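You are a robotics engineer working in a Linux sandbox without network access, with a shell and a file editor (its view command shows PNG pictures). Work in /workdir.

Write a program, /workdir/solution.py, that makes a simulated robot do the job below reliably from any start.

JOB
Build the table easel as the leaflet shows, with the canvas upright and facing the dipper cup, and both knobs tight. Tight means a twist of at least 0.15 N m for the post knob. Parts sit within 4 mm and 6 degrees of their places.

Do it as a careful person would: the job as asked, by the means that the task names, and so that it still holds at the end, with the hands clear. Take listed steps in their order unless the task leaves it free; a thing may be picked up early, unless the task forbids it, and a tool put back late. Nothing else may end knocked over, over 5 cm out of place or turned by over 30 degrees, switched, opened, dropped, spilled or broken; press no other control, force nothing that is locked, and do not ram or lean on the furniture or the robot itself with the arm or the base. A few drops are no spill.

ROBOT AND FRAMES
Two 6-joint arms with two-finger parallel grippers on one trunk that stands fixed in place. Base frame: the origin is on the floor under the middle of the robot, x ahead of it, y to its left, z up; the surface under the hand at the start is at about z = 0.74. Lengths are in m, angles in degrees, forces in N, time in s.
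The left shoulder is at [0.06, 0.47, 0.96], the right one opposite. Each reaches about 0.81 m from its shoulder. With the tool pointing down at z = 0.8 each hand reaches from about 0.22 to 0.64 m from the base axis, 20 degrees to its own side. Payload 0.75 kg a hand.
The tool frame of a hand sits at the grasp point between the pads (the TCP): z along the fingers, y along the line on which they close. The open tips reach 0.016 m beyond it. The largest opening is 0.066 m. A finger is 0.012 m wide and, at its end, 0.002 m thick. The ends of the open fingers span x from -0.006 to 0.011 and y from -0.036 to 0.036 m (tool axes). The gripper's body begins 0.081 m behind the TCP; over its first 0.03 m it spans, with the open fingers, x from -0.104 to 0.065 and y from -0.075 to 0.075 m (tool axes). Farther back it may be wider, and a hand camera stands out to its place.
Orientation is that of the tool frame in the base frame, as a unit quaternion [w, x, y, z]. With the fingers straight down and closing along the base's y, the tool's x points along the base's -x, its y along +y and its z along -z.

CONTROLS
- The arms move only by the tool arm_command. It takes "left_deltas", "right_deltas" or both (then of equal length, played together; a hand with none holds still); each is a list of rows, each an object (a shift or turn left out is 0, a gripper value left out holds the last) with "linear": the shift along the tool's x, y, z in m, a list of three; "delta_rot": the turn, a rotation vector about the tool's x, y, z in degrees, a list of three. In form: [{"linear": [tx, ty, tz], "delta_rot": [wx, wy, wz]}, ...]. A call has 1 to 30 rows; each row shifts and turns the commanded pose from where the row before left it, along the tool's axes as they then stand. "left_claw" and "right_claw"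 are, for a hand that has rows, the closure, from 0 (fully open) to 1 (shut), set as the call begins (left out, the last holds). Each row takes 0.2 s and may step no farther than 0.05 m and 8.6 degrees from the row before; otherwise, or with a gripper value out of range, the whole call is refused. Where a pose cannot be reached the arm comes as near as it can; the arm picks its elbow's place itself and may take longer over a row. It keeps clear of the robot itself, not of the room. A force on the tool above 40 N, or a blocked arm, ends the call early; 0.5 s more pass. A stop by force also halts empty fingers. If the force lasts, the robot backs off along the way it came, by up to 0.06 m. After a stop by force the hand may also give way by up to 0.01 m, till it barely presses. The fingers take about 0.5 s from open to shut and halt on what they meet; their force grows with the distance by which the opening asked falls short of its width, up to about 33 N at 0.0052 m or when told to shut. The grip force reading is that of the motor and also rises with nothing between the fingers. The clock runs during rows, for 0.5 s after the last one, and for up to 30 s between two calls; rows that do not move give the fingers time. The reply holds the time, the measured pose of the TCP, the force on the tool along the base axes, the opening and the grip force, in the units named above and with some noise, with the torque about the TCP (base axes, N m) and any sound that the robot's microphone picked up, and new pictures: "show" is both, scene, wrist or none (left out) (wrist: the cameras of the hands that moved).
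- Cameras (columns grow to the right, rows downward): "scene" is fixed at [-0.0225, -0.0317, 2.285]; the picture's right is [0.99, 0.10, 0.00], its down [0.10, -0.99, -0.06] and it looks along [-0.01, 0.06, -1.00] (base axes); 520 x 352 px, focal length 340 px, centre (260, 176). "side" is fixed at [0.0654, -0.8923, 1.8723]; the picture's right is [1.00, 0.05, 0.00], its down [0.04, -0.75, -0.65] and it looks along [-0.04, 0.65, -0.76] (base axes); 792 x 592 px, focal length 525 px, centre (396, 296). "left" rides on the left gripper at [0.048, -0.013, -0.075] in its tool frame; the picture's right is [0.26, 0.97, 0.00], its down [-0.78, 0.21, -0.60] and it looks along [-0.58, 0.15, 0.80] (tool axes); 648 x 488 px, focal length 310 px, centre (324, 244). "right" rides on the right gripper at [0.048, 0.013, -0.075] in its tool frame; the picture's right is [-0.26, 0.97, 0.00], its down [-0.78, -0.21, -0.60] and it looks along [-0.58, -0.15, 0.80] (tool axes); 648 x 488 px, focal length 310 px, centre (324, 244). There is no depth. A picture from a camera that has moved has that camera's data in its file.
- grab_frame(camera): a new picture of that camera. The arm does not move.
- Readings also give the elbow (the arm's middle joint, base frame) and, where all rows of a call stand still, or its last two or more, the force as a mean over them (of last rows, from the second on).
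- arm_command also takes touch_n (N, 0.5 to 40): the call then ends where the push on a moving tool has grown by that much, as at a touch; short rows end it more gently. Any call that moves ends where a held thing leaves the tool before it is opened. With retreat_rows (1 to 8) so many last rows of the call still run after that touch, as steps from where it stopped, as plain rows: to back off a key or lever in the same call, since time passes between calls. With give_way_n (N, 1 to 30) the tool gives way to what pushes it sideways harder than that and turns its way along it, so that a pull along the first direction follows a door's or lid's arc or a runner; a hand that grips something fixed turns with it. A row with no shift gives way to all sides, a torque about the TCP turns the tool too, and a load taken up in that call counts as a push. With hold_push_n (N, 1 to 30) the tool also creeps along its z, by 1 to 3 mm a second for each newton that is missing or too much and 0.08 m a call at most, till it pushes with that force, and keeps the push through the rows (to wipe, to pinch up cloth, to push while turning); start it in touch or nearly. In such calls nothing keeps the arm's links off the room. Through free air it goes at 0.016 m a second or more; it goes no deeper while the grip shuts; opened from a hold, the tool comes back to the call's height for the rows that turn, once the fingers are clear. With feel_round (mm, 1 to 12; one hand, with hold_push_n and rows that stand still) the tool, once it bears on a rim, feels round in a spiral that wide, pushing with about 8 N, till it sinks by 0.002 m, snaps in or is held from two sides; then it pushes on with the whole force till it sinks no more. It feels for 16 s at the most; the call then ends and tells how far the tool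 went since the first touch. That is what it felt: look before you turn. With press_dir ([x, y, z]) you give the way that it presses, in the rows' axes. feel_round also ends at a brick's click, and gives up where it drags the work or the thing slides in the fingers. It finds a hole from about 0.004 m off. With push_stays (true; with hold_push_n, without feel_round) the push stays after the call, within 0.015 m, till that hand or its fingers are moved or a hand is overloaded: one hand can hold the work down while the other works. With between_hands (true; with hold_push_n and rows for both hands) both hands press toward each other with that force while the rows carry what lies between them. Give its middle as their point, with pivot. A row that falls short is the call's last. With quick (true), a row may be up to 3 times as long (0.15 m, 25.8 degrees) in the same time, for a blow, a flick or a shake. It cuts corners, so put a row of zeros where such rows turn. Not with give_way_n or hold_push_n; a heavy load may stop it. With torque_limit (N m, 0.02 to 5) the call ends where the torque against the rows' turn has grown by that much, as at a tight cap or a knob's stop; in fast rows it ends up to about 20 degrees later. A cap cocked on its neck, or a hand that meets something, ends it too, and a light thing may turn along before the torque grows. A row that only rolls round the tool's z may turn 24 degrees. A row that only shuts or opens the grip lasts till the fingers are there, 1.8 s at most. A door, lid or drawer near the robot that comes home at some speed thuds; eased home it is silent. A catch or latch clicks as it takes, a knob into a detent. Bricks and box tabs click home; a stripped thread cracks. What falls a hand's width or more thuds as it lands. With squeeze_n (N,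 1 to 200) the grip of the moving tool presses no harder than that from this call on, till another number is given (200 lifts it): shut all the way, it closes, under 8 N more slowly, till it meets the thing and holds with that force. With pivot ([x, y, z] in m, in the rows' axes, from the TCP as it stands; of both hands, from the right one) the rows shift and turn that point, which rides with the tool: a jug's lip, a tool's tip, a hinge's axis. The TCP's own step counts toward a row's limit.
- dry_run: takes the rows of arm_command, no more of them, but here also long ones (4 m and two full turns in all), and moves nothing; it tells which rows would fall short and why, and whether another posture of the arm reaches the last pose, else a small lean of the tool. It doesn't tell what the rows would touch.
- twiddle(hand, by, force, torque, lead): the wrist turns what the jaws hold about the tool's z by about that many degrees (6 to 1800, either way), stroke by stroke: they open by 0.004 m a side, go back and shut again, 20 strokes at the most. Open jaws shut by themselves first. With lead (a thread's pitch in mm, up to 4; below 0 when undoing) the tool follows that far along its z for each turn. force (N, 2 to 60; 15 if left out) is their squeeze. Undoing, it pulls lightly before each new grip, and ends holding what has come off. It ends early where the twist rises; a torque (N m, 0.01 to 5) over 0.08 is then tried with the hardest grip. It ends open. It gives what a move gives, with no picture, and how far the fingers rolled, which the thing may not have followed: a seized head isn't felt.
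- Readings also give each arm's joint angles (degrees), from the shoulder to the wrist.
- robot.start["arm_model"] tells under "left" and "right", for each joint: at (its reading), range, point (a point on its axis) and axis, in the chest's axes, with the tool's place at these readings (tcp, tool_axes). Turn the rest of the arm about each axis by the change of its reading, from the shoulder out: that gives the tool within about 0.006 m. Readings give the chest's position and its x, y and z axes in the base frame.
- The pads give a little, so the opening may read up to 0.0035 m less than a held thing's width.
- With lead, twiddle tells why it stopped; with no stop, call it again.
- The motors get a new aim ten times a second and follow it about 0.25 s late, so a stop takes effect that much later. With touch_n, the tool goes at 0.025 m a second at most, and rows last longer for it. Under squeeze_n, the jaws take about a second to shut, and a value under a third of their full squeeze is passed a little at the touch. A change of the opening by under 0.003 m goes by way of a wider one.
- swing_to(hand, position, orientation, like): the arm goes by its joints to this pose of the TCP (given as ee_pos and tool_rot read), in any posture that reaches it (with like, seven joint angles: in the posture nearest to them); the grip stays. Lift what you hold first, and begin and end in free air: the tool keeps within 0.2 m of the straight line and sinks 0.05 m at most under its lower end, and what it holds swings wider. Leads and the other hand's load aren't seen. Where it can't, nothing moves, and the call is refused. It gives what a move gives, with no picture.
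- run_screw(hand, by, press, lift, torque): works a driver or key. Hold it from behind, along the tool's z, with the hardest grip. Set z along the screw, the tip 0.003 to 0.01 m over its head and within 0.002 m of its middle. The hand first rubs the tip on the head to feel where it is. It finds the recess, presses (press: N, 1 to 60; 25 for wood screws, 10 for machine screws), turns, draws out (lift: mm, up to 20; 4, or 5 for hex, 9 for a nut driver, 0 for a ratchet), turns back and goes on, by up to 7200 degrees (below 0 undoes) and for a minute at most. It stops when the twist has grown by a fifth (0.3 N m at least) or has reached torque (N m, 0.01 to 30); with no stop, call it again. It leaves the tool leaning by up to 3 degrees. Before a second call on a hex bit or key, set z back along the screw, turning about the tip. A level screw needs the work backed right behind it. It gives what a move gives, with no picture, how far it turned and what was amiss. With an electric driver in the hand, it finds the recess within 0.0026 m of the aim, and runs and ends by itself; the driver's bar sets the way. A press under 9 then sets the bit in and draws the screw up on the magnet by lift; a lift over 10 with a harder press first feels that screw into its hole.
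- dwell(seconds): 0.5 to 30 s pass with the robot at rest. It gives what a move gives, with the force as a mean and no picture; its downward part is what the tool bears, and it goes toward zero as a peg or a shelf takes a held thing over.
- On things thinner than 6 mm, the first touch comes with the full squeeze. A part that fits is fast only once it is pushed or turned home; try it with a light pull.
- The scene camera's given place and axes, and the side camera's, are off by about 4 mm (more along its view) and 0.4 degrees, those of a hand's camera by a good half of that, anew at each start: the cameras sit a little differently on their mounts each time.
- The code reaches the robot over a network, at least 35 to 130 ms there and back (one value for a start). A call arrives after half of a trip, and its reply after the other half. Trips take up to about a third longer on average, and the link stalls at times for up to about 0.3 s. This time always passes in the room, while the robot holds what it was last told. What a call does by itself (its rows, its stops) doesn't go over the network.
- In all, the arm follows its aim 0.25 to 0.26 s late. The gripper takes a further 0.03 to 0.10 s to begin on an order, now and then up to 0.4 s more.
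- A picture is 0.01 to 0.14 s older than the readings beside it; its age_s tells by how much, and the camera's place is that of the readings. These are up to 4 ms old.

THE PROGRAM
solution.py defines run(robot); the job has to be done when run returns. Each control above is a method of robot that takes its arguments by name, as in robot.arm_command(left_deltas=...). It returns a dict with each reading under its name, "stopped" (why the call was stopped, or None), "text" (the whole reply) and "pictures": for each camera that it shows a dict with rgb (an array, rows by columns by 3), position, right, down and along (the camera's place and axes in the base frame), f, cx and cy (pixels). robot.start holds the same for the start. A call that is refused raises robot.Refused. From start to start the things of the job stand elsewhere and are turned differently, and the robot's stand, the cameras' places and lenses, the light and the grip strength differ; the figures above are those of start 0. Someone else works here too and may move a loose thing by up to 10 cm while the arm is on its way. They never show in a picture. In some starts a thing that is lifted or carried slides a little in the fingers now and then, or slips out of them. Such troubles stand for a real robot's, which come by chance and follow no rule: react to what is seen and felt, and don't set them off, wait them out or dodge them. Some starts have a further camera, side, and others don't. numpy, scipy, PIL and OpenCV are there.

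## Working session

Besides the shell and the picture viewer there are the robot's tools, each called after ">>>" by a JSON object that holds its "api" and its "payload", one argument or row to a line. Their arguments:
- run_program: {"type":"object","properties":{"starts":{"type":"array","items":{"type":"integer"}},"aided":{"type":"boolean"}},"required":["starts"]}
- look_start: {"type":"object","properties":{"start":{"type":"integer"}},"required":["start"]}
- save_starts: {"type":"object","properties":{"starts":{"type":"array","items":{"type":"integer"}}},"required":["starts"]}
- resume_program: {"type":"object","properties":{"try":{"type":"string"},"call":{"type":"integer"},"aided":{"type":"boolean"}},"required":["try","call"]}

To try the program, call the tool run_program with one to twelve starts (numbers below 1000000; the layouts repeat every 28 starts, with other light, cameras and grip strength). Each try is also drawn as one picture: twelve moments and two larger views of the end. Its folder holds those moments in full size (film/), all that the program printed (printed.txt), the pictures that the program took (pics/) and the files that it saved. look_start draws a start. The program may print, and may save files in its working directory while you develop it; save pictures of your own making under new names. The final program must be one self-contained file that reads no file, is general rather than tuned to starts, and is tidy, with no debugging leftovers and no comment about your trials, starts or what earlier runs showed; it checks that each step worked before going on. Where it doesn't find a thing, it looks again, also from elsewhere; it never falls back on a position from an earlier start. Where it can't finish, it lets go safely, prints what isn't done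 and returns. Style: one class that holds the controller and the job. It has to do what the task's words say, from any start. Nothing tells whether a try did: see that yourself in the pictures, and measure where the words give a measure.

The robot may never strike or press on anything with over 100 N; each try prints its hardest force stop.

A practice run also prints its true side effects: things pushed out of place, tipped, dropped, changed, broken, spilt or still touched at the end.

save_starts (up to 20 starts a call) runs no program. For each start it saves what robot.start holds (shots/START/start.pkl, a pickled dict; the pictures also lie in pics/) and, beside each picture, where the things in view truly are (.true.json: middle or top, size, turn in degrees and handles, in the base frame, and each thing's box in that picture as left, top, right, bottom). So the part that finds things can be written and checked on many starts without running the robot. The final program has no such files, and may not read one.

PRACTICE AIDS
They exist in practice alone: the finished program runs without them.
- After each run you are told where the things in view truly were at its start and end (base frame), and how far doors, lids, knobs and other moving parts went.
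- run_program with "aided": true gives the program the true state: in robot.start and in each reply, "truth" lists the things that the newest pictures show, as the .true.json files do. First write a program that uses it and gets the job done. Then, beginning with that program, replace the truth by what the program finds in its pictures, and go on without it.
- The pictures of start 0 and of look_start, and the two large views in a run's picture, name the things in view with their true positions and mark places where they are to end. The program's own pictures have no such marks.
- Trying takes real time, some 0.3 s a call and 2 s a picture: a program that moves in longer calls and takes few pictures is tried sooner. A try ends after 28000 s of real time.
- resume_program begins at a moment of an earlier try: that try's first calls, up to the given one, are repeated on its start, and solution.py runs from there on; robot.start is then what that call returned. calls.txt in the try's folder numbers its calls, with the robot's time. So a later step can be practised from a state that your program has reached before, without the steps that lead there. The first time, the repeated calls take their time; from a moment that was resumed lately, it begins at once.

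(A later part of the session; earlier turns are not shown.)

View /workdir/view/a.png

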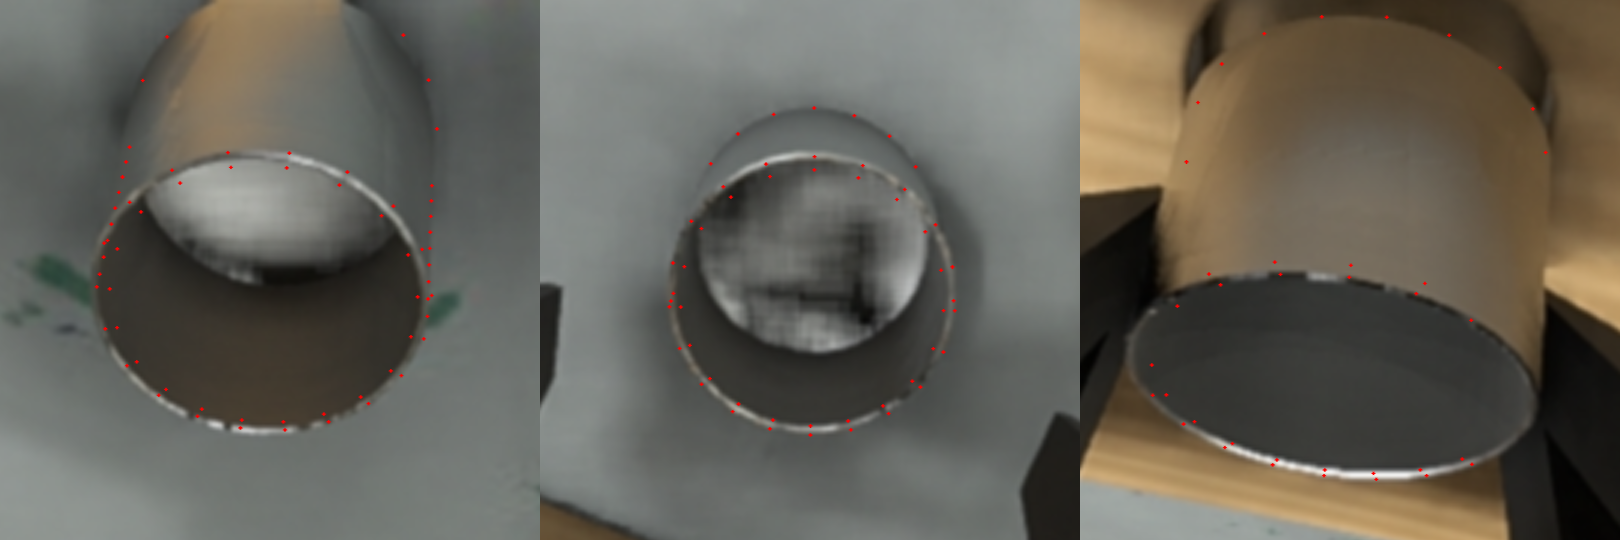

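```bash
cd /workdir; ls; wc -l src/*.py exp/*.py
```

```text
exp
mk.py
mkx.sh
pics
py
runs
shots
solution.py
src
st
start0
tools
va
view
   104 src/a_geometry.py
   109 src/b_arm.py
   201 src/c_models.py
   184 src/d_vision.py
    97 src/d_xsearch.py
   397 src/e_control.py
   143 src/f_afind.py
   195 src/f_plan.py
   238 src/g_handle.py
    65 src/i_job.py
     3 src/z_main.py
    50 exp/common.py
    27 exp/e1.py
    26 exp/e10.py
    31 exp/e11.py
    14 exp/e2.py
    28 exp/e3.py
     9 exp/e4.py
    23 exp/e5.py
     5 exp/e6.py
    11 exp/e7.py
    20 exp/e8.py
    13 exp/e9.py
     2 exp/full.py
  1995 total
```

```bash
cd /workdir; cat src/a_geometry.py src/b_arm.py src/c_models.py
```

```text
"""Builds the table easel with two arms, guided by the two hand cameras.

Lengths are in millimetres and angles in degrees; a pose is a 4 x 4 matrix.
"""
import functools
import itertools
import operator
from types import SimpleNamespace as Record

import cv2
import numpy as np
from scipy.linalg import block_diag
from scipy.optimize import least_squares
from scipy.spatial.distance import cdist
from scipy.spatial.transform import Rotation

TABLE = 740.0
X, Y, Z = 0, 1, 2
first, second = operator.itemgetter(0), operator.itemgetter(1)


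# ---------------------------------------------------------------- poses

def turn(axis, degrees):
    """Rotations about a coordinate axis, one for each angle given."""
    angle = np.radians(np.asarray(degrees, float))
    i, j = (axis + 1) % 3, (axis + 2) % 3
    pose = np.zeros(angle.shape + (4, 4))
    pose[..., axis, axis] = pose[..., 3, 3] = 1
    pose[..., i, i] = pose[..., j, j] = np.cos(angle)
    pose[..., j, i] = np.sin(angle)
    pose[..., i, j] = -np.sin(angle)
    return pose


def shift(x, y, z):
    offset = np.stack(np.broadcast_arrays(x, y, z), -1)
    pose = np.tile(np.eye(4), offset.shape[:-1] + (1, 1))
    pose[..., :3, 3] = offset
    return pose


def twist(motion):
    """The pose for a shift followed by a rotation vector."""
    motion = np.array(motion, float)
    pose = shift(motion[..., 0], motion[..., 1], motion[..., 2])
    rotations = Rotation.from_rotvec(motion[..., 3:].reshape(-1, 3), degrees=True)
    pose[..., :3, :3] = rotations.as_matrix().reshape(pose.shape[:-2] + (3, 3))
    return pose


def untwist(pose):
    rotations = Rotation.from_matrix(pose[..., :3, :3].reshape(-1, 3, 3))
    vectors = rotations.as_rotvec(degrees=True).reshape(pose.shape[:-2] + (3,))
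    return np.concatenate([pose[..., :3, 3], vectors], -1)


def inv(pose):
    return np.linalg.inv(pose)


def apply(pose, points):
    return points @ np.swapaxes(pose[..., :3, :3], -1, -2) + pose[..., None, :3, 3]


def norm(vectors):
    return np.sqrt(np.einsum("...i,...i", vectors, vectors))


def unit(vectors):
    return vectors / (norm(vectors)[..., None] + 1e-9)


def wrap(degrees):
    return (degrees + 180) % 360 - 180


def heading(pose):
    return np.degrees(np.arctan2(pose[..., 1, 0], pose[..., 0, 0]))


def on_table(x, y, yaw):
    return shift(x, y, TABLE) @ turn(Z, yaw)


def grid(*axes):
    """All combinations of the given values, one in each row."""
    return np.array(list(itertools.product(*map(np.atleast_1d, axes))), float)


def span(limit, step):
    return np.arange(-(limit // step), limit // step + 1) * step


def batches(count, size):
    return [slice(i, i + size) for i in range(0, count, size)]


def beyond_boxes(columns, boxes):
    """By axis, box and point: how far points, given as columns, lie outside the boxes."""
    low, high = boxes.T[0::2, :, None], boxes.T[1::2, :, None]
    return np.maximum(low - columns[:, None], columns[:, None] - high)


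# ---------------------------------------------------------------- the arms

HANDS = ("left", "right")
SIDE = {"left": -1, "right": 1}
SHOULDER = {"left": (60, 470, 960), "right": (60, -470, 960)}
CAMERA = {"left": twist([47.6, -12.6, -74.8, -31.16, -23.97, 72.48]),
          "right": twist([47.6, 12.6, -74.8, -25.67, -33.37, 100.87])}
LOWEST = np.array([-60, -95, 24, -168, -100, -168])
HIGHEST = np.array([150, 69, 160, 168, 121, 168])
PARKED = np.array([10.0, -30, 95, 0, 100, 0])
FULL_OPENING = 66.0
PAD = (3.0, 0.0, 6.0)
STAND_ZONES = np.array([(-400, 180, -800, 800, 0, 845), (-400, 185, 350, 590, 0, 865),
                        (-400, 185, -590, -350, 0, 865), (-400, 145, 385, 555, 0, 1010),
                        (-400, 145, -555, -385, 0, 1010), (-400, 20, -80, 80, 0, 2000)])

# One finger, y counted outward from its pad: two convex pieces as its camera sees it.
FINGER_OUTLINE = (
    np.array([(-2, 0, 16), (8, 0, 16), (8, 2, 16), (-14, 2, -60), (18, 24, -32), (-10, 60, -60)]),
    np.array([(4, 2, -30), (24, 27, -40), (28, 26, -49), (0, 3, -60), (0, 60, -60)]))
# Balls (x, y, z, radius) that fill a finger, and the rest of the right hand.
FINGER_BALLS = np.array([
    (0, 2, 14, 2), (6, 2, 14, 2), (0, 3, 7, 4), (7, 3, 7, 4), (-1, 5, -3, 6), (8, 5, -3, 6),
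    (-1, 8, -15, 8), (10, 8, -15, 8), (-2, 13, -30, 12), (14, 13, -30, 12),
    (-8, 16, -48, 15), (17, 16, -44, 15)], float)
HAND_BALLS = np.vstack([
    grid((-8, 8), span(60, 15), -81, 17),
    grid((50, 60), 13, (-77, -88), 9), [(32, 13, -85, 7)],
    [(x, y, z, 11) for x, z in ((-99, -113), (-103, -120), (-85, -120), (-74, -129), (-55, -126))
     for y in (-11, 0, 11)],
    [(-14, 0, -112, 30), (-5, 0, -145, 32), (0, 0, -175, 36), (0, 0, -205, 42)]])


def links(hand, joints):
    """Poses of the upper arm, the forearm and the tool."""
    side, q = SIDE[hand], np.moveaxis(np.asarray(joints, float), -1, 0)
    upper = shift(*SHOULDER[hand]) @ turn(Z, side * q[0]) @ turn(Y, q[1])
    fore = upper @ shift(60, 0, 300) @ turn(Y, q[2] - 90)
    wrist = fore @ shift(300, 0, 0) @ turn(X, side * q[3]) @ turn(Y, q[4]) @ turn(X, side * q[5])
    return upper, fore, wrist @ shift(200, 0, 0) @ turn(Y, 90)


def tool_pose(hand, joints):
    return links(hand, joints)[2]


def joint_angles(hand, tool, bend):
    """Joints for tool poses, with the wrist bent up (-1) or down (+1); NaN out of reach."""
    side, upper, fore = SIDE[hand], np.hypot(60, 300), 300.0
    wrist = tool[..., :3, 3] - 200 * tool[..., :3, 2] - SHOULDER[hand]
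    cosine = (norm(wrist) ** 2 - upper ** 2 - fore ** 2) / (2 * upper * fore)
    elbow = np.arccos(np.where(abs(cosine) <= 1, cosine, np.nan))
    crank = np.arctan2(60, 300)
    swivel = np.degrees(np.arctan2(wrist[..., 1], wrist[..., 0]))
    q2 = np.degrees(np.arctan2(norm(wrist[..., :2]), wrist[..., 2]) - crank
                    - np.arctan2(fore * np.sin(elbow), upper + fore * np.cos(elbow)))
    q3 = np.degrees(elbow + crank)
    m = turn(Y, 90 - q2 - q3) @ turn(Z, -swivel) @ tool @ turn(Y, -90)
    q4 = np.degrees(np.arctan2(bend * m[..., 1, 0], -bend * m[..., 2, 0]))
    q5 = np.degrees(np.arccos(np.clip(m[..., 0, 0], -1, 1))) * bend
    q6 = np.degrees(np.arctan2(bend * m[..., 0, 1], bend * m[..., 0, 2]))
    return np.stack([side * swivel, q2, q3, side * q4, q5, side * q6], -1)


def slack(joints):
    """Degrees left to the nearest joint limit or to a straight wrist; below 0 if unusable."""
    room = np.minimum(joints - LOWEST, HIGHEST - joints).min(-1)
    return np.nan_to_num(np.minimum(room, abs(joints[..., 4]) - 14), nan=-1.0)


def lag(hand, joints, way):
    """How far the soft joints come to rest from their aim after turning the given way."""
    upper, fore, tool = links(hand, joints)
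    shoulder, elbow, wrist = upper[:3, 3], fore[:3, 3], tool[:3, 3] - 200 * tool[:3, 2]
    roll = SIDE[hand] * np.array([fore[:3, 0], tool[:3, 2]])
    pitch = (fore @ turn(X, SIDE[hand] * joints[3]))[:3, 1]
    axes = np.array([(0, 0, 1), upper[:3, 1], upper[:3, 1], roll[0], pitch, roll[1]])
    pivots = np.array([shoulder, shoulder, elbow, wrist, wrist, wrist])
    weights = ((2, 7.8, 0.3 * shoulder + 0.7 * elbow), (3, 7.4, 0.45 * elbow + 0.55 * wrist),
               (6, 6.4, wrist + tool[:3, :3] @ (-12, 0, 75)))
    load = np.zeros(6)
    for bearers, newtons, centre in weights:
        load[:bearers] += (np.cross(centre - pivots, (0, 0, -newtons / 1000)) * axes).sum(1)[:bearers]
    sag = (0, .15, .15, 0, -.1, 0) + load * (0, .148, .087, 1.1, .9, 2)
    friction = (.14, .2, .05, .24, .24, .2) + abs(load) * (0, .094, .148, .2, 0, 0)
    return sag - way * friction


def hand_balls(hand, opening):
    finger = FINGER_BALLS + (0, opening / 2, 0, 0)
    return np.vstack([finger, finger * (1, -1, 1, 1), HAND_BALLS * (1, SIDE[hand], 1, 1)])


def moved_balls(pose, balls):
    centres = apply(pose, balls[:, :3])
    return np.concatenate([centres, np.broadcast_to(balls[:, 3:], centres.shape[:-1] + (1,))], -1)


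def stand_gap(hand, joints, opening):
    """How far the hand stays out of the zones that the robot keeps clear round its own stand."""
    side = opening / 2
    corners = np.vstack([
        grid((-6, 11), (-side - 3, side + 3), 16, 0), grid((-20, 26), (-side - 25, side + 25), -45, 0),
        grid((-20, 20), span(75, 75), -81, 0), hand_balls(hand, opening)[-21:]])
    points = apply(tool_pose(hand, joints), corners[:, :3])
    beyond = beyond_boxes(points.reshape(-1, 3).T, STAND_ZONES).max(0).min(0)
    return (beyond.reshape(points.shape[:-1]) - corners[:, 3]).min(-1)


# ---------------------------------------------------------------- shapes of the things
# A box is (x0, x1, y0, y1, z0, z1). An edge is (start, end, facing, bulge): it shows only from the
# side that it faces, and with a bulge it is the outline of a cylinder round the line given.

def edge(start, end, facing=(0, 0, 0), bulge=0):
    return [(start, end, facing, bulge)]


def rim(box, z):
    corners = [(box[0], box[2], z), (box[1], box[2], z), (box[1], box[3], z), (box[0], box[3], z)]
    return sum((edge(corners[i - 1], corners[i]) for i in range(4)), [])


def uprights(box):
    return sum((edge((x, y, box[4]), (x, y, box[5])) for x in box[:2] for y in box[2:4]), [])


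def wireframe(box):
    return rim(box, box[4]) + rim(box, box[5]) + uprights(box)


def ring(x, y, z, radius, facing=0):
    """A level circle; facing 1 or -1 keeps only its near or its far half."""
    angles = np.linspace(0, 2 * np.pi, 21)
    rays = np.c_[np.cos(angles), np.sin(angles), 0 * angles]
    points = (x, y, z) + radius * 1.004 * rays
    return sum((edge(points[i], points[i + 1], facing * (rays[i] + rays[i + 1]))
                for i in range(20)), [])


def flanks(radius, z0, z1):
    return sum((edge((0, 0, z0), (0, 0, z1), bulge=side * radius) for side in (-1, 1)), [])


def block(half_x, half_y, z0, z1, x=0, y=0):
    return (x - half_x, x + half_x, y - half_y, y + half_y, z0, z1)


def carve(box, pockets):
    """The boxes that are left of a box with the pockets cut out."""
    pieces = [list(box)]
    for pocket in pockets:
        rest = []
        for piece in pieces:
            if any(pocket[i] >= piece[i + 1] or pocket[i + 1] <= piece[i] for i in (0, 2, 4)):
                rest.append(piece)
                continue
            for i in range(6):
                if (pocket[i] - piece[i]) * (-1) ** i > 0:
                    rest.append(piece[:i ^ 1] + [pocket[i]] + piece[(i ^ 1) + 1:])
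                    piece[i] = pocket[i]
        pieces = rest
    return pieces


def shape(edges, bounds, solids=None, spacing=3.0, rounding=0.0, **traits):
    """A model: points along its edges with the outer faces that they lie on, boxes that bound it
    and boxes that block the view."""
    rows = []
    for start, end, facing, bulge in edges:
        line = np.subtract(end, start)
        count = max(1, int(norm(line) / spacing))
        weight = min(1.0, (6 / count) ** 0.8)
        rows += [[*(start + line * (i + 1) / (count + 1)), *unit(line), *facing, bulge, weight]
                 for i in range(count)]
    rows, bounds = np.array(rows), np.array(bounds, float)
    balls = []
    for low, high in zip(bounds[:, 0::2], bounds[:, 1::2]):
        radius = min(high - low) / 2
        cells = [np.linspace(a + radius, b - radius, int(np.ceil((b - a) / radius / 1.6 - 0.3)))
                 for a, b in zip(low, high)]
        balls.append(grid(*cells, radius))
    low, high = bounds[:, 0::2].min(0), bounds[:, 1::2].max(0)
    faces = 1.0 * np.isclose(rows[:, :3], high) - np.isclose(rows[:, :3], low)
    return Record(points=rows[:, :3], along=rows[:, 3:6], facing=rows[:, 6:9], bulge=rows[:, 9],
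                  faces=faces, rounding=rounding * (norm(faces) > 1.1),
                  weight=rows[:, 10], bounds=bounds, balls=np.vstack(balls),
                  solids=bounds if solids is None else np.array(solids, float),
                  middle=(low + high) / 2, size=high - low, **traits)


def carved(body, pockets, **traits):
    edges = wireframe(body)
    for pocket in pockets:
        edges += wireframe(pocket)
    open_ended = [pocket[:4] + (pocket[4] or -1, pocket[5] + 1) for pocket in pockets]
    return shape(edges, [body], carve(body, open_ended), **traits)


POSTS_AT = (-80, 80)
POST_LINE = 22.0
PLATE, BLOCK_TOP = 20.3, 37.7
WOOD_LENGTH, POST_LENGTH = 186.0, 210.0
RECESS_AT = -44.0


def foot_shape():
    boxes = [block(109.9, 74.9, 5, PLATE)]
    boxes += [block(17.7, 29.6, PLATE, BLOCK_TOP, x, POST_LINE) for x in POSTS_AT]
    edges = sum(map(wireframe, boxes), []) + ring(0, RECESS_AT, PLATE, 20.3)
    for x in POSTS_AT:
        edges += rim(block(7.3, 7.3, 0, 0, x, POST_LINE), BLOCK_TOP)
    return shape(edges, boxes, spacing=4.0, period=360)


def post_shape():
    wood, stud = block(7, 7, 0, WOOD_LENGTH), block(3, 3, WOOD_LENGTH, POST_LENGTH)
    shaft, ends = block(7, 7, 2, WOOD_LENGTH - 3.3), block(5.6, 5.6, 0, WOOD_LENGTH)
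    edges = wireframe(shaft) + rim(ends, 0) + rim(ends, WOOD_LENGTH)
    return shape(edges + flanks(2.85, WOOD_LENGTH, POST_LENGTH - 3), [wood, stud], [shaft, ends],
                 spacing=2.0, period=90)


def rail_shape():
    body = block(100, 12, 0, 12)
    return shape(wireframe(body) + ring(-80, 0, 12, 3.6) + ring(80, 0, 12, 3.6), [body], period=180)


def round_shape(bore, *drums):
    """Cylinders (radius, z0, z1), the widest first and with a bore in its top."""
    radius, _, height = drums[0]
    edges = ring(0, 0, height, radius) + ring(0, 0, height, bore)
    cores = []
    for r, z0, z1 in drums:
        edges += ring(0, 0, z0, r, 1) + flanks(r, z0, z1)
        cores += [block(r * a, r * b, z0, z1) for a, b in ((.95, .26), (.7, .7), (.26, .95))]
    bounds = [block(radius * a, radius * b, 0, height) for a, b in ((1, .4), (.75, .75), (.4, 1))]
    return shape(edges, bounds, cores, period=15)


def leaflet_shape():
    """A sheet that leans back on its stand, filled out with steps."""
    corners = [(-210, -96, 1), (210, -96, 1), (210, 57, 265), (-210, 57, 265)]
    edges = sum((edge(corners[i - 1], corners[i]) for i in range(4)), [])
    steps = np.array([(-210, 210, -97 + 19 * i, 97, 0, 33.3 * (i + 1)) for i in range(8)])
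    return shape(edges, steps, steps + (2, -2, 22, -36, 0, -2), spacing=8.0, period=360)


def holes(y, height):
    return [block(7.5, 7.5, 0, height, x, y) for x in POSTS_AT]


SHAPES = {
    "foot": foot_shape(),
    "post": post_shape(),
    "collar": carved(block(13, 13, 0, 26), [block(7.7, 7.7, 0, 26)], spacing=2.0, rounding=1.0,
                     period=90),
    "ledge": carved(block(100, 24, 0, 16), holes(10, 16) + [
        block(61, 9, 11.5, 16, y=10), block(90, 6, 12, 16, y=-12)], period=360),
    "canvas": carved(block(60, 8, 0, 90), [], period=360),
    "clamp": carved(block(100, 14, 0, 16), holes(0, 16), period=180),
    "rail": rail_shape(),
    "knob": round_shape(3.45, (12.75, 4.7, 16), (8, 0, 4.7)),
    "cup": round_shape(17.5, (19, 0, 28)),
    "leaflet": leaflet_shape(),
    "holder": carved(block(60, 40, 0, 26), [block(8, 8, 6, 26, x) for x in (-35, 35)], period=180),
    "rest": carved(block(50, 30, 0, 16), [], period=180),
}


def obstacle(*boxes):
    boxes = np.array(boxes, float)
    low, high = boxes[:, 0::2].min(0), boxes[:, 1::2].max(0)
    model = Record(bounds=boxes, solids=boxes[:0], middle=(low + high) / 2, size=high - low)
    return Record(kind="obstacle", shape=model, pose=np.eye(4), seat=None)


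TABLE_TOP = obstacle((-400, 1500, -1500, 1500, 0, TABLE))
PLATFORM = obstacle((-400, 168, -800, 800, 0, 830))
UNSEEN = obstacle((170, 1000, -900, 900, 0, 960), (570, 1000, -900, 900, 0, 1010))


def gaps(balls, things):
    """For each set of balls, the least distance to the things, up to 40."""
    columns = np.ascontiguousarray(balls.reshape(-1, 4).T)
    centres, radii = columns[:3], columns[3]
    least = np.full(len(radii), 40.0)
    for thing in things:
        axes, model = thing.pose[:3, :3], thing.shape
        middle, reach = axes @ model.middle + thing.pose[:3, 3], abs(axes) @ model.size / 2 + 40
        near = np.arange(len(radii))
        for axis in (Z, Y, X):
            near = near[abs(centres[axis, near] - middle[axis]) - radii[near] < reach[axis]]
        if len(near):
            local = axes.T @ (centres[:, near] - thing.pose[:3, 3:])
            squares = (np.maximum(beyond_boxes(local, model.bounds), 0) ** 2).sum(0).min(0)
            least[near] = np.minimum(least[near], np.sqrt(squares) - radii[near])
    return least.reshape(balls.shape[:-1]).min(-1)


def gaps_between(balls, others):
    """For each set of balls, the least distance to the other balls."""
    apart = (cdist(others[:, :3], balls[..., :3].reshape(-1, 3)) - others[:, 3:]).min(0)
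    return (apart.reshape(balls.shape[:-1]) - balls[..., 3]).min(-1)


def gap_to(thing, others, poses=None):
    """The least distance from a thing, at its own pose or at each of these, to the others."""
    return gaps(moved_balls(thing.pose if poses is None else poses, thing.shape.balls), others)
```

```bash
cd /workdir; cat src/d_vision.py src/d_xsearch.py
```

```text
# ---------------------------------------------------------------- seeing

# How firmly a camera or a thing is held: the inverse of its play along and about its own axes.
STEADY, ADRIFT, UNKNOWN, ON_TABLE, ON_SITE, MOUNTED, BETWEEN_PADS = (
    np.diag(1 / np.array(play)) for play in (
        (.25, .25, .25, .07, .07, .07), (2, 2, 2, .4, .4, .4), (30, 30, 30, 8, 8, 8),
        (8, 8, .7, .2, .2, 8), (3, 3, 1.5, .4, .4, 1.5), (.4, .4, .5, .4, .4, 1.5),
        (2, .7, 2, .6, 2, .6)))
GRAZING = 0.12


def project(view, points):
    """Pixels of points given in the camera's frame."""
    return points[..., :2] / np.maximum(points[..., 2:], 5) * view.focal + view.centre


def finger_free(view, mount, opening):
    """The pixels that the hand's own fingers leave free."""
    covered = np.zeros(view.image.shape[:2], np.uint8)
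    for piece, side in itertools.product(FINGER_OUTLINE, (-1, 1)):
        pixels = project(view, apply(inv(mount), (piece + (0, opening / 2, 0)) * (1, side, 1)))
        cv2.fillConvexPoly(covered, cv2.convexHull(pixels.round().astype(np.int32)), 1)
    return cv2.dilate(covered, np.ones((13, 13), np.uint8)) == 0


def blocked(points, eye, things, balls):
    """Which points are hidden from the eye by the things or by the balls."""
    rays = points - eye

    def meeting(centres, radii):
        ahead = (centres - eye) @ unit(rays).T
        depth = np.clip(ahead, 0, norm(rays))
        return (norm(centres - eye) ** 2 - radii ** 2)[:, None] < depth * (2 * ahead - depth)

    hidden = meeting(balls[:, :3], balls[:, 3] + 2).any(0) if len(balls) else np.zeros(len(rays), bool)
    middles = np.array([thing.pose[:3] @ (*thing.shape.middle, 1) for thing in things])
    reaches = norm(np.array([thing.shape.size for thing in things])) / 2
    for thing, near in zip(things, meeting(middles, reaches)):
        if near.any():
            axes, boxes = thing.pose[:3, :3].T, thing.shape.solids
            start, way = axes @ (eye - thing.pose[:3, 3]), (axes @ rays[near].T)[:, None] + 1e-9
            a, b = ((corner - start).T[..., None] / way
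                    for corner in (boxes[:, 0::2] + 0.03, boxes[:, 1::2] - 0.03))
            enter, leave = np.minimum(a, b).max(0), np.maximum(a, b).min(0)
            hidden[near] |= ((leave > np.maximum(enter, 0)) & (enter < 1)).any(0)
    return hidden


def outline(view, thing, scene):
    """The thing's edge points that the view should show, with their pixels and normals there.
    Of a face that is seen at a grazing angle, only the silhouette counts."""
    model, relative = thing.shape, inv(view.pose) @ thing.pose
    sight = unit(inv(relative)[:3, 3] - model.points)
    aside, aspect = unit(np.cross(model.along, sight)), model.faces * sight
    silhouette = (aspect < 0).any(1)
    sharp = model.points + model.bulge[:, None] * aside
    outward = np.where(silhouette[:, None], aside * (aside * model.faces).sum(1)[:, None], model.faces)
    points = sharp + model.rounding[:, None] * (unit(outward) - model.faces)
    seen = apply(relative, points)
    pixels = project(view, seen)
    height, width = view.free.shape
    shown = ((seen[:, 2] > 20) & (pixels > 4).all(1) & (pixels < (width - 5, height - 5)).all(1)
             & ((model.facing * sight).sum(1) >= 0)
             & (silhouette | ~((aspect > 0) & (aspect < GRAZING)).any(1)))
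    shown[shown] = view.free[tuple(pixels[shown].round().astype(int).T[::-1])]
    screens = [thing] + [other for other in scene if other is not thing]
    shown[shown] = ~blocked(apply(thing.pose, sharp[shown]), view.pose[:3, 3], screens, view.balls)
    ahead = project(view, apply(relative, points + model.along)) - pixels
    shown &= norm(ahead) > 0.1
    return Record(points=points[shown], along=model.along[shown], pixels=pixels[shown],
                  weight=(model.weight * np.minimum(norm(ahead), 1))[shown],
                  normals=unit(ahead[shown, ::-1] * (-1, 1)))


def seek_edges(view, pixels, normals, reach):
    """Offsets along the normals to the best edge within reach, and the edges' contrast."""
    steps = np.arange(-reach - 1, reach + 1.01, 0.5)
    colours = 0
    for aside in (-1.5, 0, 1.5):
        spots = (pixels + aside * normals[:, ::-1] * (1, -1))[:, None]
        spots = (spots + steps[:, None] * normals[:, None]).astype(np.float32)
        colours = colours + 1.0 * cv2.remap(view.image, spots, None, cv2.INTER_LINEAR,
                                            borderMode=cv2.BORDER_REPLICATE)
    slope = norm(colours[:, 2:] - colours[:, :-2]) / 1.73 / (colours.mean((1, 2))[:, None] + 75)
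    before, here, after, steps = slope[:, :-2], slope[:, 1:-1], slope[:, 2:], steps[2:-2]
    merit = ((here >= before) & (here > after)) * np.minimum(here, 0.15 + 0.1 * here)
    best = np.arange(len(pixels)), (merit * np.exp(-0.8 * (steps / reach) ** 2)).argmax(1)
    curve = np.minimum(before[best] - 2 * here[best] + after[best], -1e-6)
    return steps[best[1]] + 0.25 * np.clip((before[best] - after[best]) / curve, -1, 1), merit[best]


def edge_maps(image, free, spread):
    """Edge strength in per cent, for each of twelve directions of the edge's normal."""
    light = np.log(image.astype(np.float32) + 25)
    gx, gy = (cv2.Sobel(light, cv2.CV_32F, *order) / 8 for order in ((1, 0), (0, 1)))
    xx, xy, yy = (np.einsum("ijk,ijk->ij", a, b) for a, b in ((gx, gx), (gx, gy), (gy, gy)))
    strength = np.minimum(1000 * np.sqrt(xx + yy), 100) * free
    direction, brush = np.arctan2(2 * xy, xx - yy), np.ones((spread, spread), np.uint8)
    maps = (strength * np.clip(4 * np.cos(direction - k * np.pi / 6) - 2.6, 0, 1) for k in range(12))
    return np.array([cv2.GaussianBlur(cv2.dilate(m.astype(np.uint8), brush), (0, 0), 1) for m in maps])


def direction_bin(along):
    return np.round(np.arctan2(along[..., 0], -along[..., 1]) * 12 / np.pi).astype(int) % 12


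def hunt(views, things, frame, motions, scene):
    """Of these small motions in the given frame, the one that lays the things best on the
    pictures' edges."""
    moves = frame @ twist(motions) @ inv(frame)
    merit = -0.05 * norm(motions)
    for view, thing in itertools.product(views, things):
        seen = outline(view, thing, scene)
        if view.maps is None:
            view.maps = edge_maps(view.image, view.free, 3)
        stride = len(seen.points) // 150 + 1
        points, along, weight = seen.points[::stride], seen.along[::stride], seen.weight[::stride]
        for some in batches(len(moves), 500):
            relative = inv(view.pose) @ moves[some] @ thing.pose
            pixels = project(view, apply(relative, points))
            ways = direction_bin(project(view, apply(relative, points + along)) - pixels)
            at = np.clip(pixels.round().astype(int), 0, np.array(view.free.shape[::-1]) - 1)
            merit[some] += view.maps[ways, at[..., 1], at[..., 0]] @ weight * stride / 100
    return moves[merit.argmax()]


def carried_over(pose):
    """The matrix that turns a small motion of a frame into that of another frame at this pose."""
    back = pose[:3, :3].T
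    lever = np.radians(back @ np.cross(pose[:3, 3], np.eye(3)))
    return np.block([[back, lever], [0 * back, back]])


def fit(views, loose, scene, reaches=(5, 4, 3, 2, 2), view_holds=None):
    """Lays the things' edges on the pictures. `loose` pairs each thing with how firmly it is held:
    to its seat if the foot comes first, else to its present pose.
    Sets each thing's `support`, the share of its edges that were found, and
    `doubt`, the covariance of its pose."""
    items = [thing for thing, _ in loose] + list(views)
    firm = block_diag(*(hold for _, hold in loose), *(view_holds or [STEADY] * len(views)))
    seated = [i for i, (thing, _) in enumerate(loose)
              if thing.seat is not None and items[0].kind == "foot"]
    expected = np.array([item.pose for item in items])
    for reach in reaches:
        marks = []
        for i, j in itertools.product(range(len(loose)), range(len(loose), len(items))):
            seen = outline(items[j], items[i], scene)
            if len(seen.points):
                offsets, contrast = seek_edges(items[j], seen.pixels, seen.normals, reach)
                seen.pixels += offsets[:, None] * seen.normals
                seen.clear = np.clip(contrast / 0.07, 0, 1) ** 2
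                marks.append((i, j, seen))
        for _ in range(3):
            ties = np.eye(len(firm))
            for i in seated:
                expected[i] = items[0].pose @ items[i].seat
                ties[6 * i:6 * i + 6, :6] = -carried_over(items[i].seat)
            strain = untwist(inv(expected) @ np.array([item.pose for item in items])).ravel()
            ties = firm @ ties
            normal, pull = ties.T @ ties, -ties.T @ firm @ strain
            for i, j, seen in marks:
                view, relative = items[j], inv(items[j].pose) @ items[i].pose
                points = apply(relative, seen.points)
                seen.error = ((seen.pixels - project(view, points)) * seen.normals).sum(1)
                slant = (seen.normals * points[:, :2]).sum(1) / points[:, 2]
                push = np.c_[seen.normals, -slant] * view.focal / points[:, 2:]
                local = push @ relative[:3, :3]
                rates = np.c_[local, np.radians(np.cross(seen.points, local)),
                              -push, -np.radians(np.cross(points, push))]
                weight = seen.weight * seen.clear / (1 + (seen.error / (0.3 * reach)) ** 2)
                at = np.r_[6 * i:6 * i + 6, 6 * j:6 * j + 6]
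                normal[np.ix_(at, at)] += rates.T @ (rates * weight[:, None])
                pull[at] += rates.T @ (weight * seen.error)
            for item, step in zip(items, np.linalg.solve(normal, pull).reshape(-1, 6)):
                item.pose = item.pose @ twist(step)
    doubt = inv(normal)
    for i, (thing, _) in enumerate(loose):
        own = [seen for k, _, seen in marks if k == i]
        thing.shown = sum(seen.weight.sum() for seen in own)
        found = sum(seen.weight @ (seen.clear * (abs(seen.error) < 1.2)) for seen in own)
        thing.support = found / (thing.shown + 2)
        thing.doubt = doubt[6 * i:6 * i + 6, 6 * i:6 * i + 6]


# ---------------------------------------------------------------- searching the table

CELL = 2.0
CELLS = np.stack(np.meshgrid(np.arange(150, 830, CELL), np.arange(-620, 620, CELL), indexing="ij"), -1)
UPRIGHT = 12


def edge_mosaic(views, level):
    """How well the views agree on an edge at each cell of a level plane: a map for each of twelve
    level directions and one for upright edges."""
    spots = np.dstack([CELLS, np.full(CELLS.shape[:2], TABLE + level)]).astype(np.float32)
    total = np.zeros((13,) + spots.shape[:2], np.float32)
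    count = np.full(spots.shape[:2], 0.15, np.float32)
    for view in views:
        pixels = project(view, apply(inv(view.pose).astype(np.float32), spots)).astype(np.float32)
        free = cv2.erode(cv2.remap(view.free.astype(np.uint8), pixels, None, cv2.INTER_NEAREST),
                         np.ones((3, 3), np.uint8))
        rays = spots - view.pose[:3, 3].astype(np.float32)
        weight = free * np.clip((650 - norm(rays)) / 250, 0, 1)
        x, y, width, height = cv2.boundingRect((weight > 0).astype(np.uint8))
        if width and height:
            part = np.s_[..., y:y + height, x:x + width]
            rays = rays[part[1:]]
            plan = cv2.remap(view.image, pixels[part[1:]], None, cv2.INTER_LINEAR)
            maps = edge_maps(plan, 1, 2).astype(np.int8)
            maps -= np.roll(maps, 6, axis=0) // 2
            radial = np.take_along_axis(maps, direction_bin(rays[None, ..., 1::-1]), 0)
            for layer, added in zip(total[part], [*maps, *radial]):
                layer += added * weight[part]
            count[part] += weight[part]
    return np.array([np.round(layer / count).astype(np.int8) for layer in total])


def mosaics(views):
    return functools.cache(functools.partial(edge_mosaic, views))


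def template(model, lying):
    """Points of a model that show from above when it lies this way, with directions and weights."""
    thing = Record(shape=model, pose=lying)
    points, along = apply(lying, model.points), model.along @ lying[:3, :3].T
    shown = np.mean([~blocked(points, np.array([x, y, 900]), [thing], [])
                     for x, y in grid((-250, 250), (-250, 250))], axis=0)
    level = (abs(along[:, 2]) < 0.1) & (shown > 0.6) & ~model.facing.any(1) & (model.bulge == 0)
    upright = (abs(along[:, 2]) > 0.99) & (points[:, 2] > 40) & (model.bulge == 0)
    weight = np.sqrt(model.weight) * (level + 0.5 * upright)
    picks = np.searchsorted(np.cumsum(weight), np.linspace(0, weight.sum(), 82)[1:-1])
    return points[picks], along[picks]


def likely_poses(mosaic, model, lying, count):
    """The poses at which a model that lies this way fits the table's edge mosaics best."""
    points, along = template(model, lying)
    reach = norm(points[:, :2]).max()
    period = model.period if lying[2, 2] > 0.9 else 360
    yaws = np.arange(0, period, min(15, np.degrees(4 / reach)))
    border = int(reach / CELL) + 1
    rows, columns = CELLS.shape[:2]
    levels = [6 * round(z / 6) if z < 40 else 24 * round(z / 24) for z in points[:, 2]]
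    best, best_yaw = np.zeros((2, rows, columns), np.float32)
    for yaw in yaws:
        offsets = border - np.round(apply(turn(Z, yaw), points) / CELL).astype(int)
        ways = direction_bin(apply(turn(Z, yaw), along)[:, 1::-1])
        ways[abs(along[:, 2]) > 0.9] = UPRIGHT
        merit = np.zeros((rows + 2 * border, columns + 2 * border), np.int16)
        for z, way, (i, j, _) in zip(levels, ways, offsets):
            merit[i:i + rows, j:j + columns] += mosaic(z)[way]
        merit = merit[border:-border, border:-border] / np.float32(100 * len(points))
        best_yaw[merit > best] = yaw
        best = np.maximum(best, merit)
    apart = 9 + 2 * int(reach / 25)
    peaks = np.argwhere((best == cv2.dilate(best, np.ones((apart, apart), np.uint8))) & (best > 0))
    peaks = peaks[np.argsort(-best[tuple(peaks.T)])[:count]]
    return [(best[i, j], on_table(*CELLS[i, j], best_yaw[i, j]) @ lying) for i, j in peaks]


def resting(pose):
    """How firmly the table holds a thing at this pose."""
    return ON_TABLE @ block_diag(pose[:3, :3], pose[:3, :3])


def best_views(views, thing, scene, count=6):
    return sorted(views, key=lambda view: -outline(view, thing, scene).weight.sum())[:count]


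def colour_of(views, thing, points, scene):
    """The colour at these points of a thing, in proportion to the middling colour of each picture."""
    points, colours = apply(thing.pose, points), []
    for view in views:
        pixels = project(view, apply(inv(view.pose), points)).round().astype(int)
        shown = ((pixels >= 0) & (pixels < view.free.shape[::-1])).all(1)
        shown &= ~blocked(points, view.pose[:3, 3], scene + [thing], view.balls)
        at = tuple(pixels[shown].T[::-1])
        colours.append(view.image[at][view.free[at]] / np.median(view.image[view.free][::17], axis=0))
    return np.vstack(colours)
```

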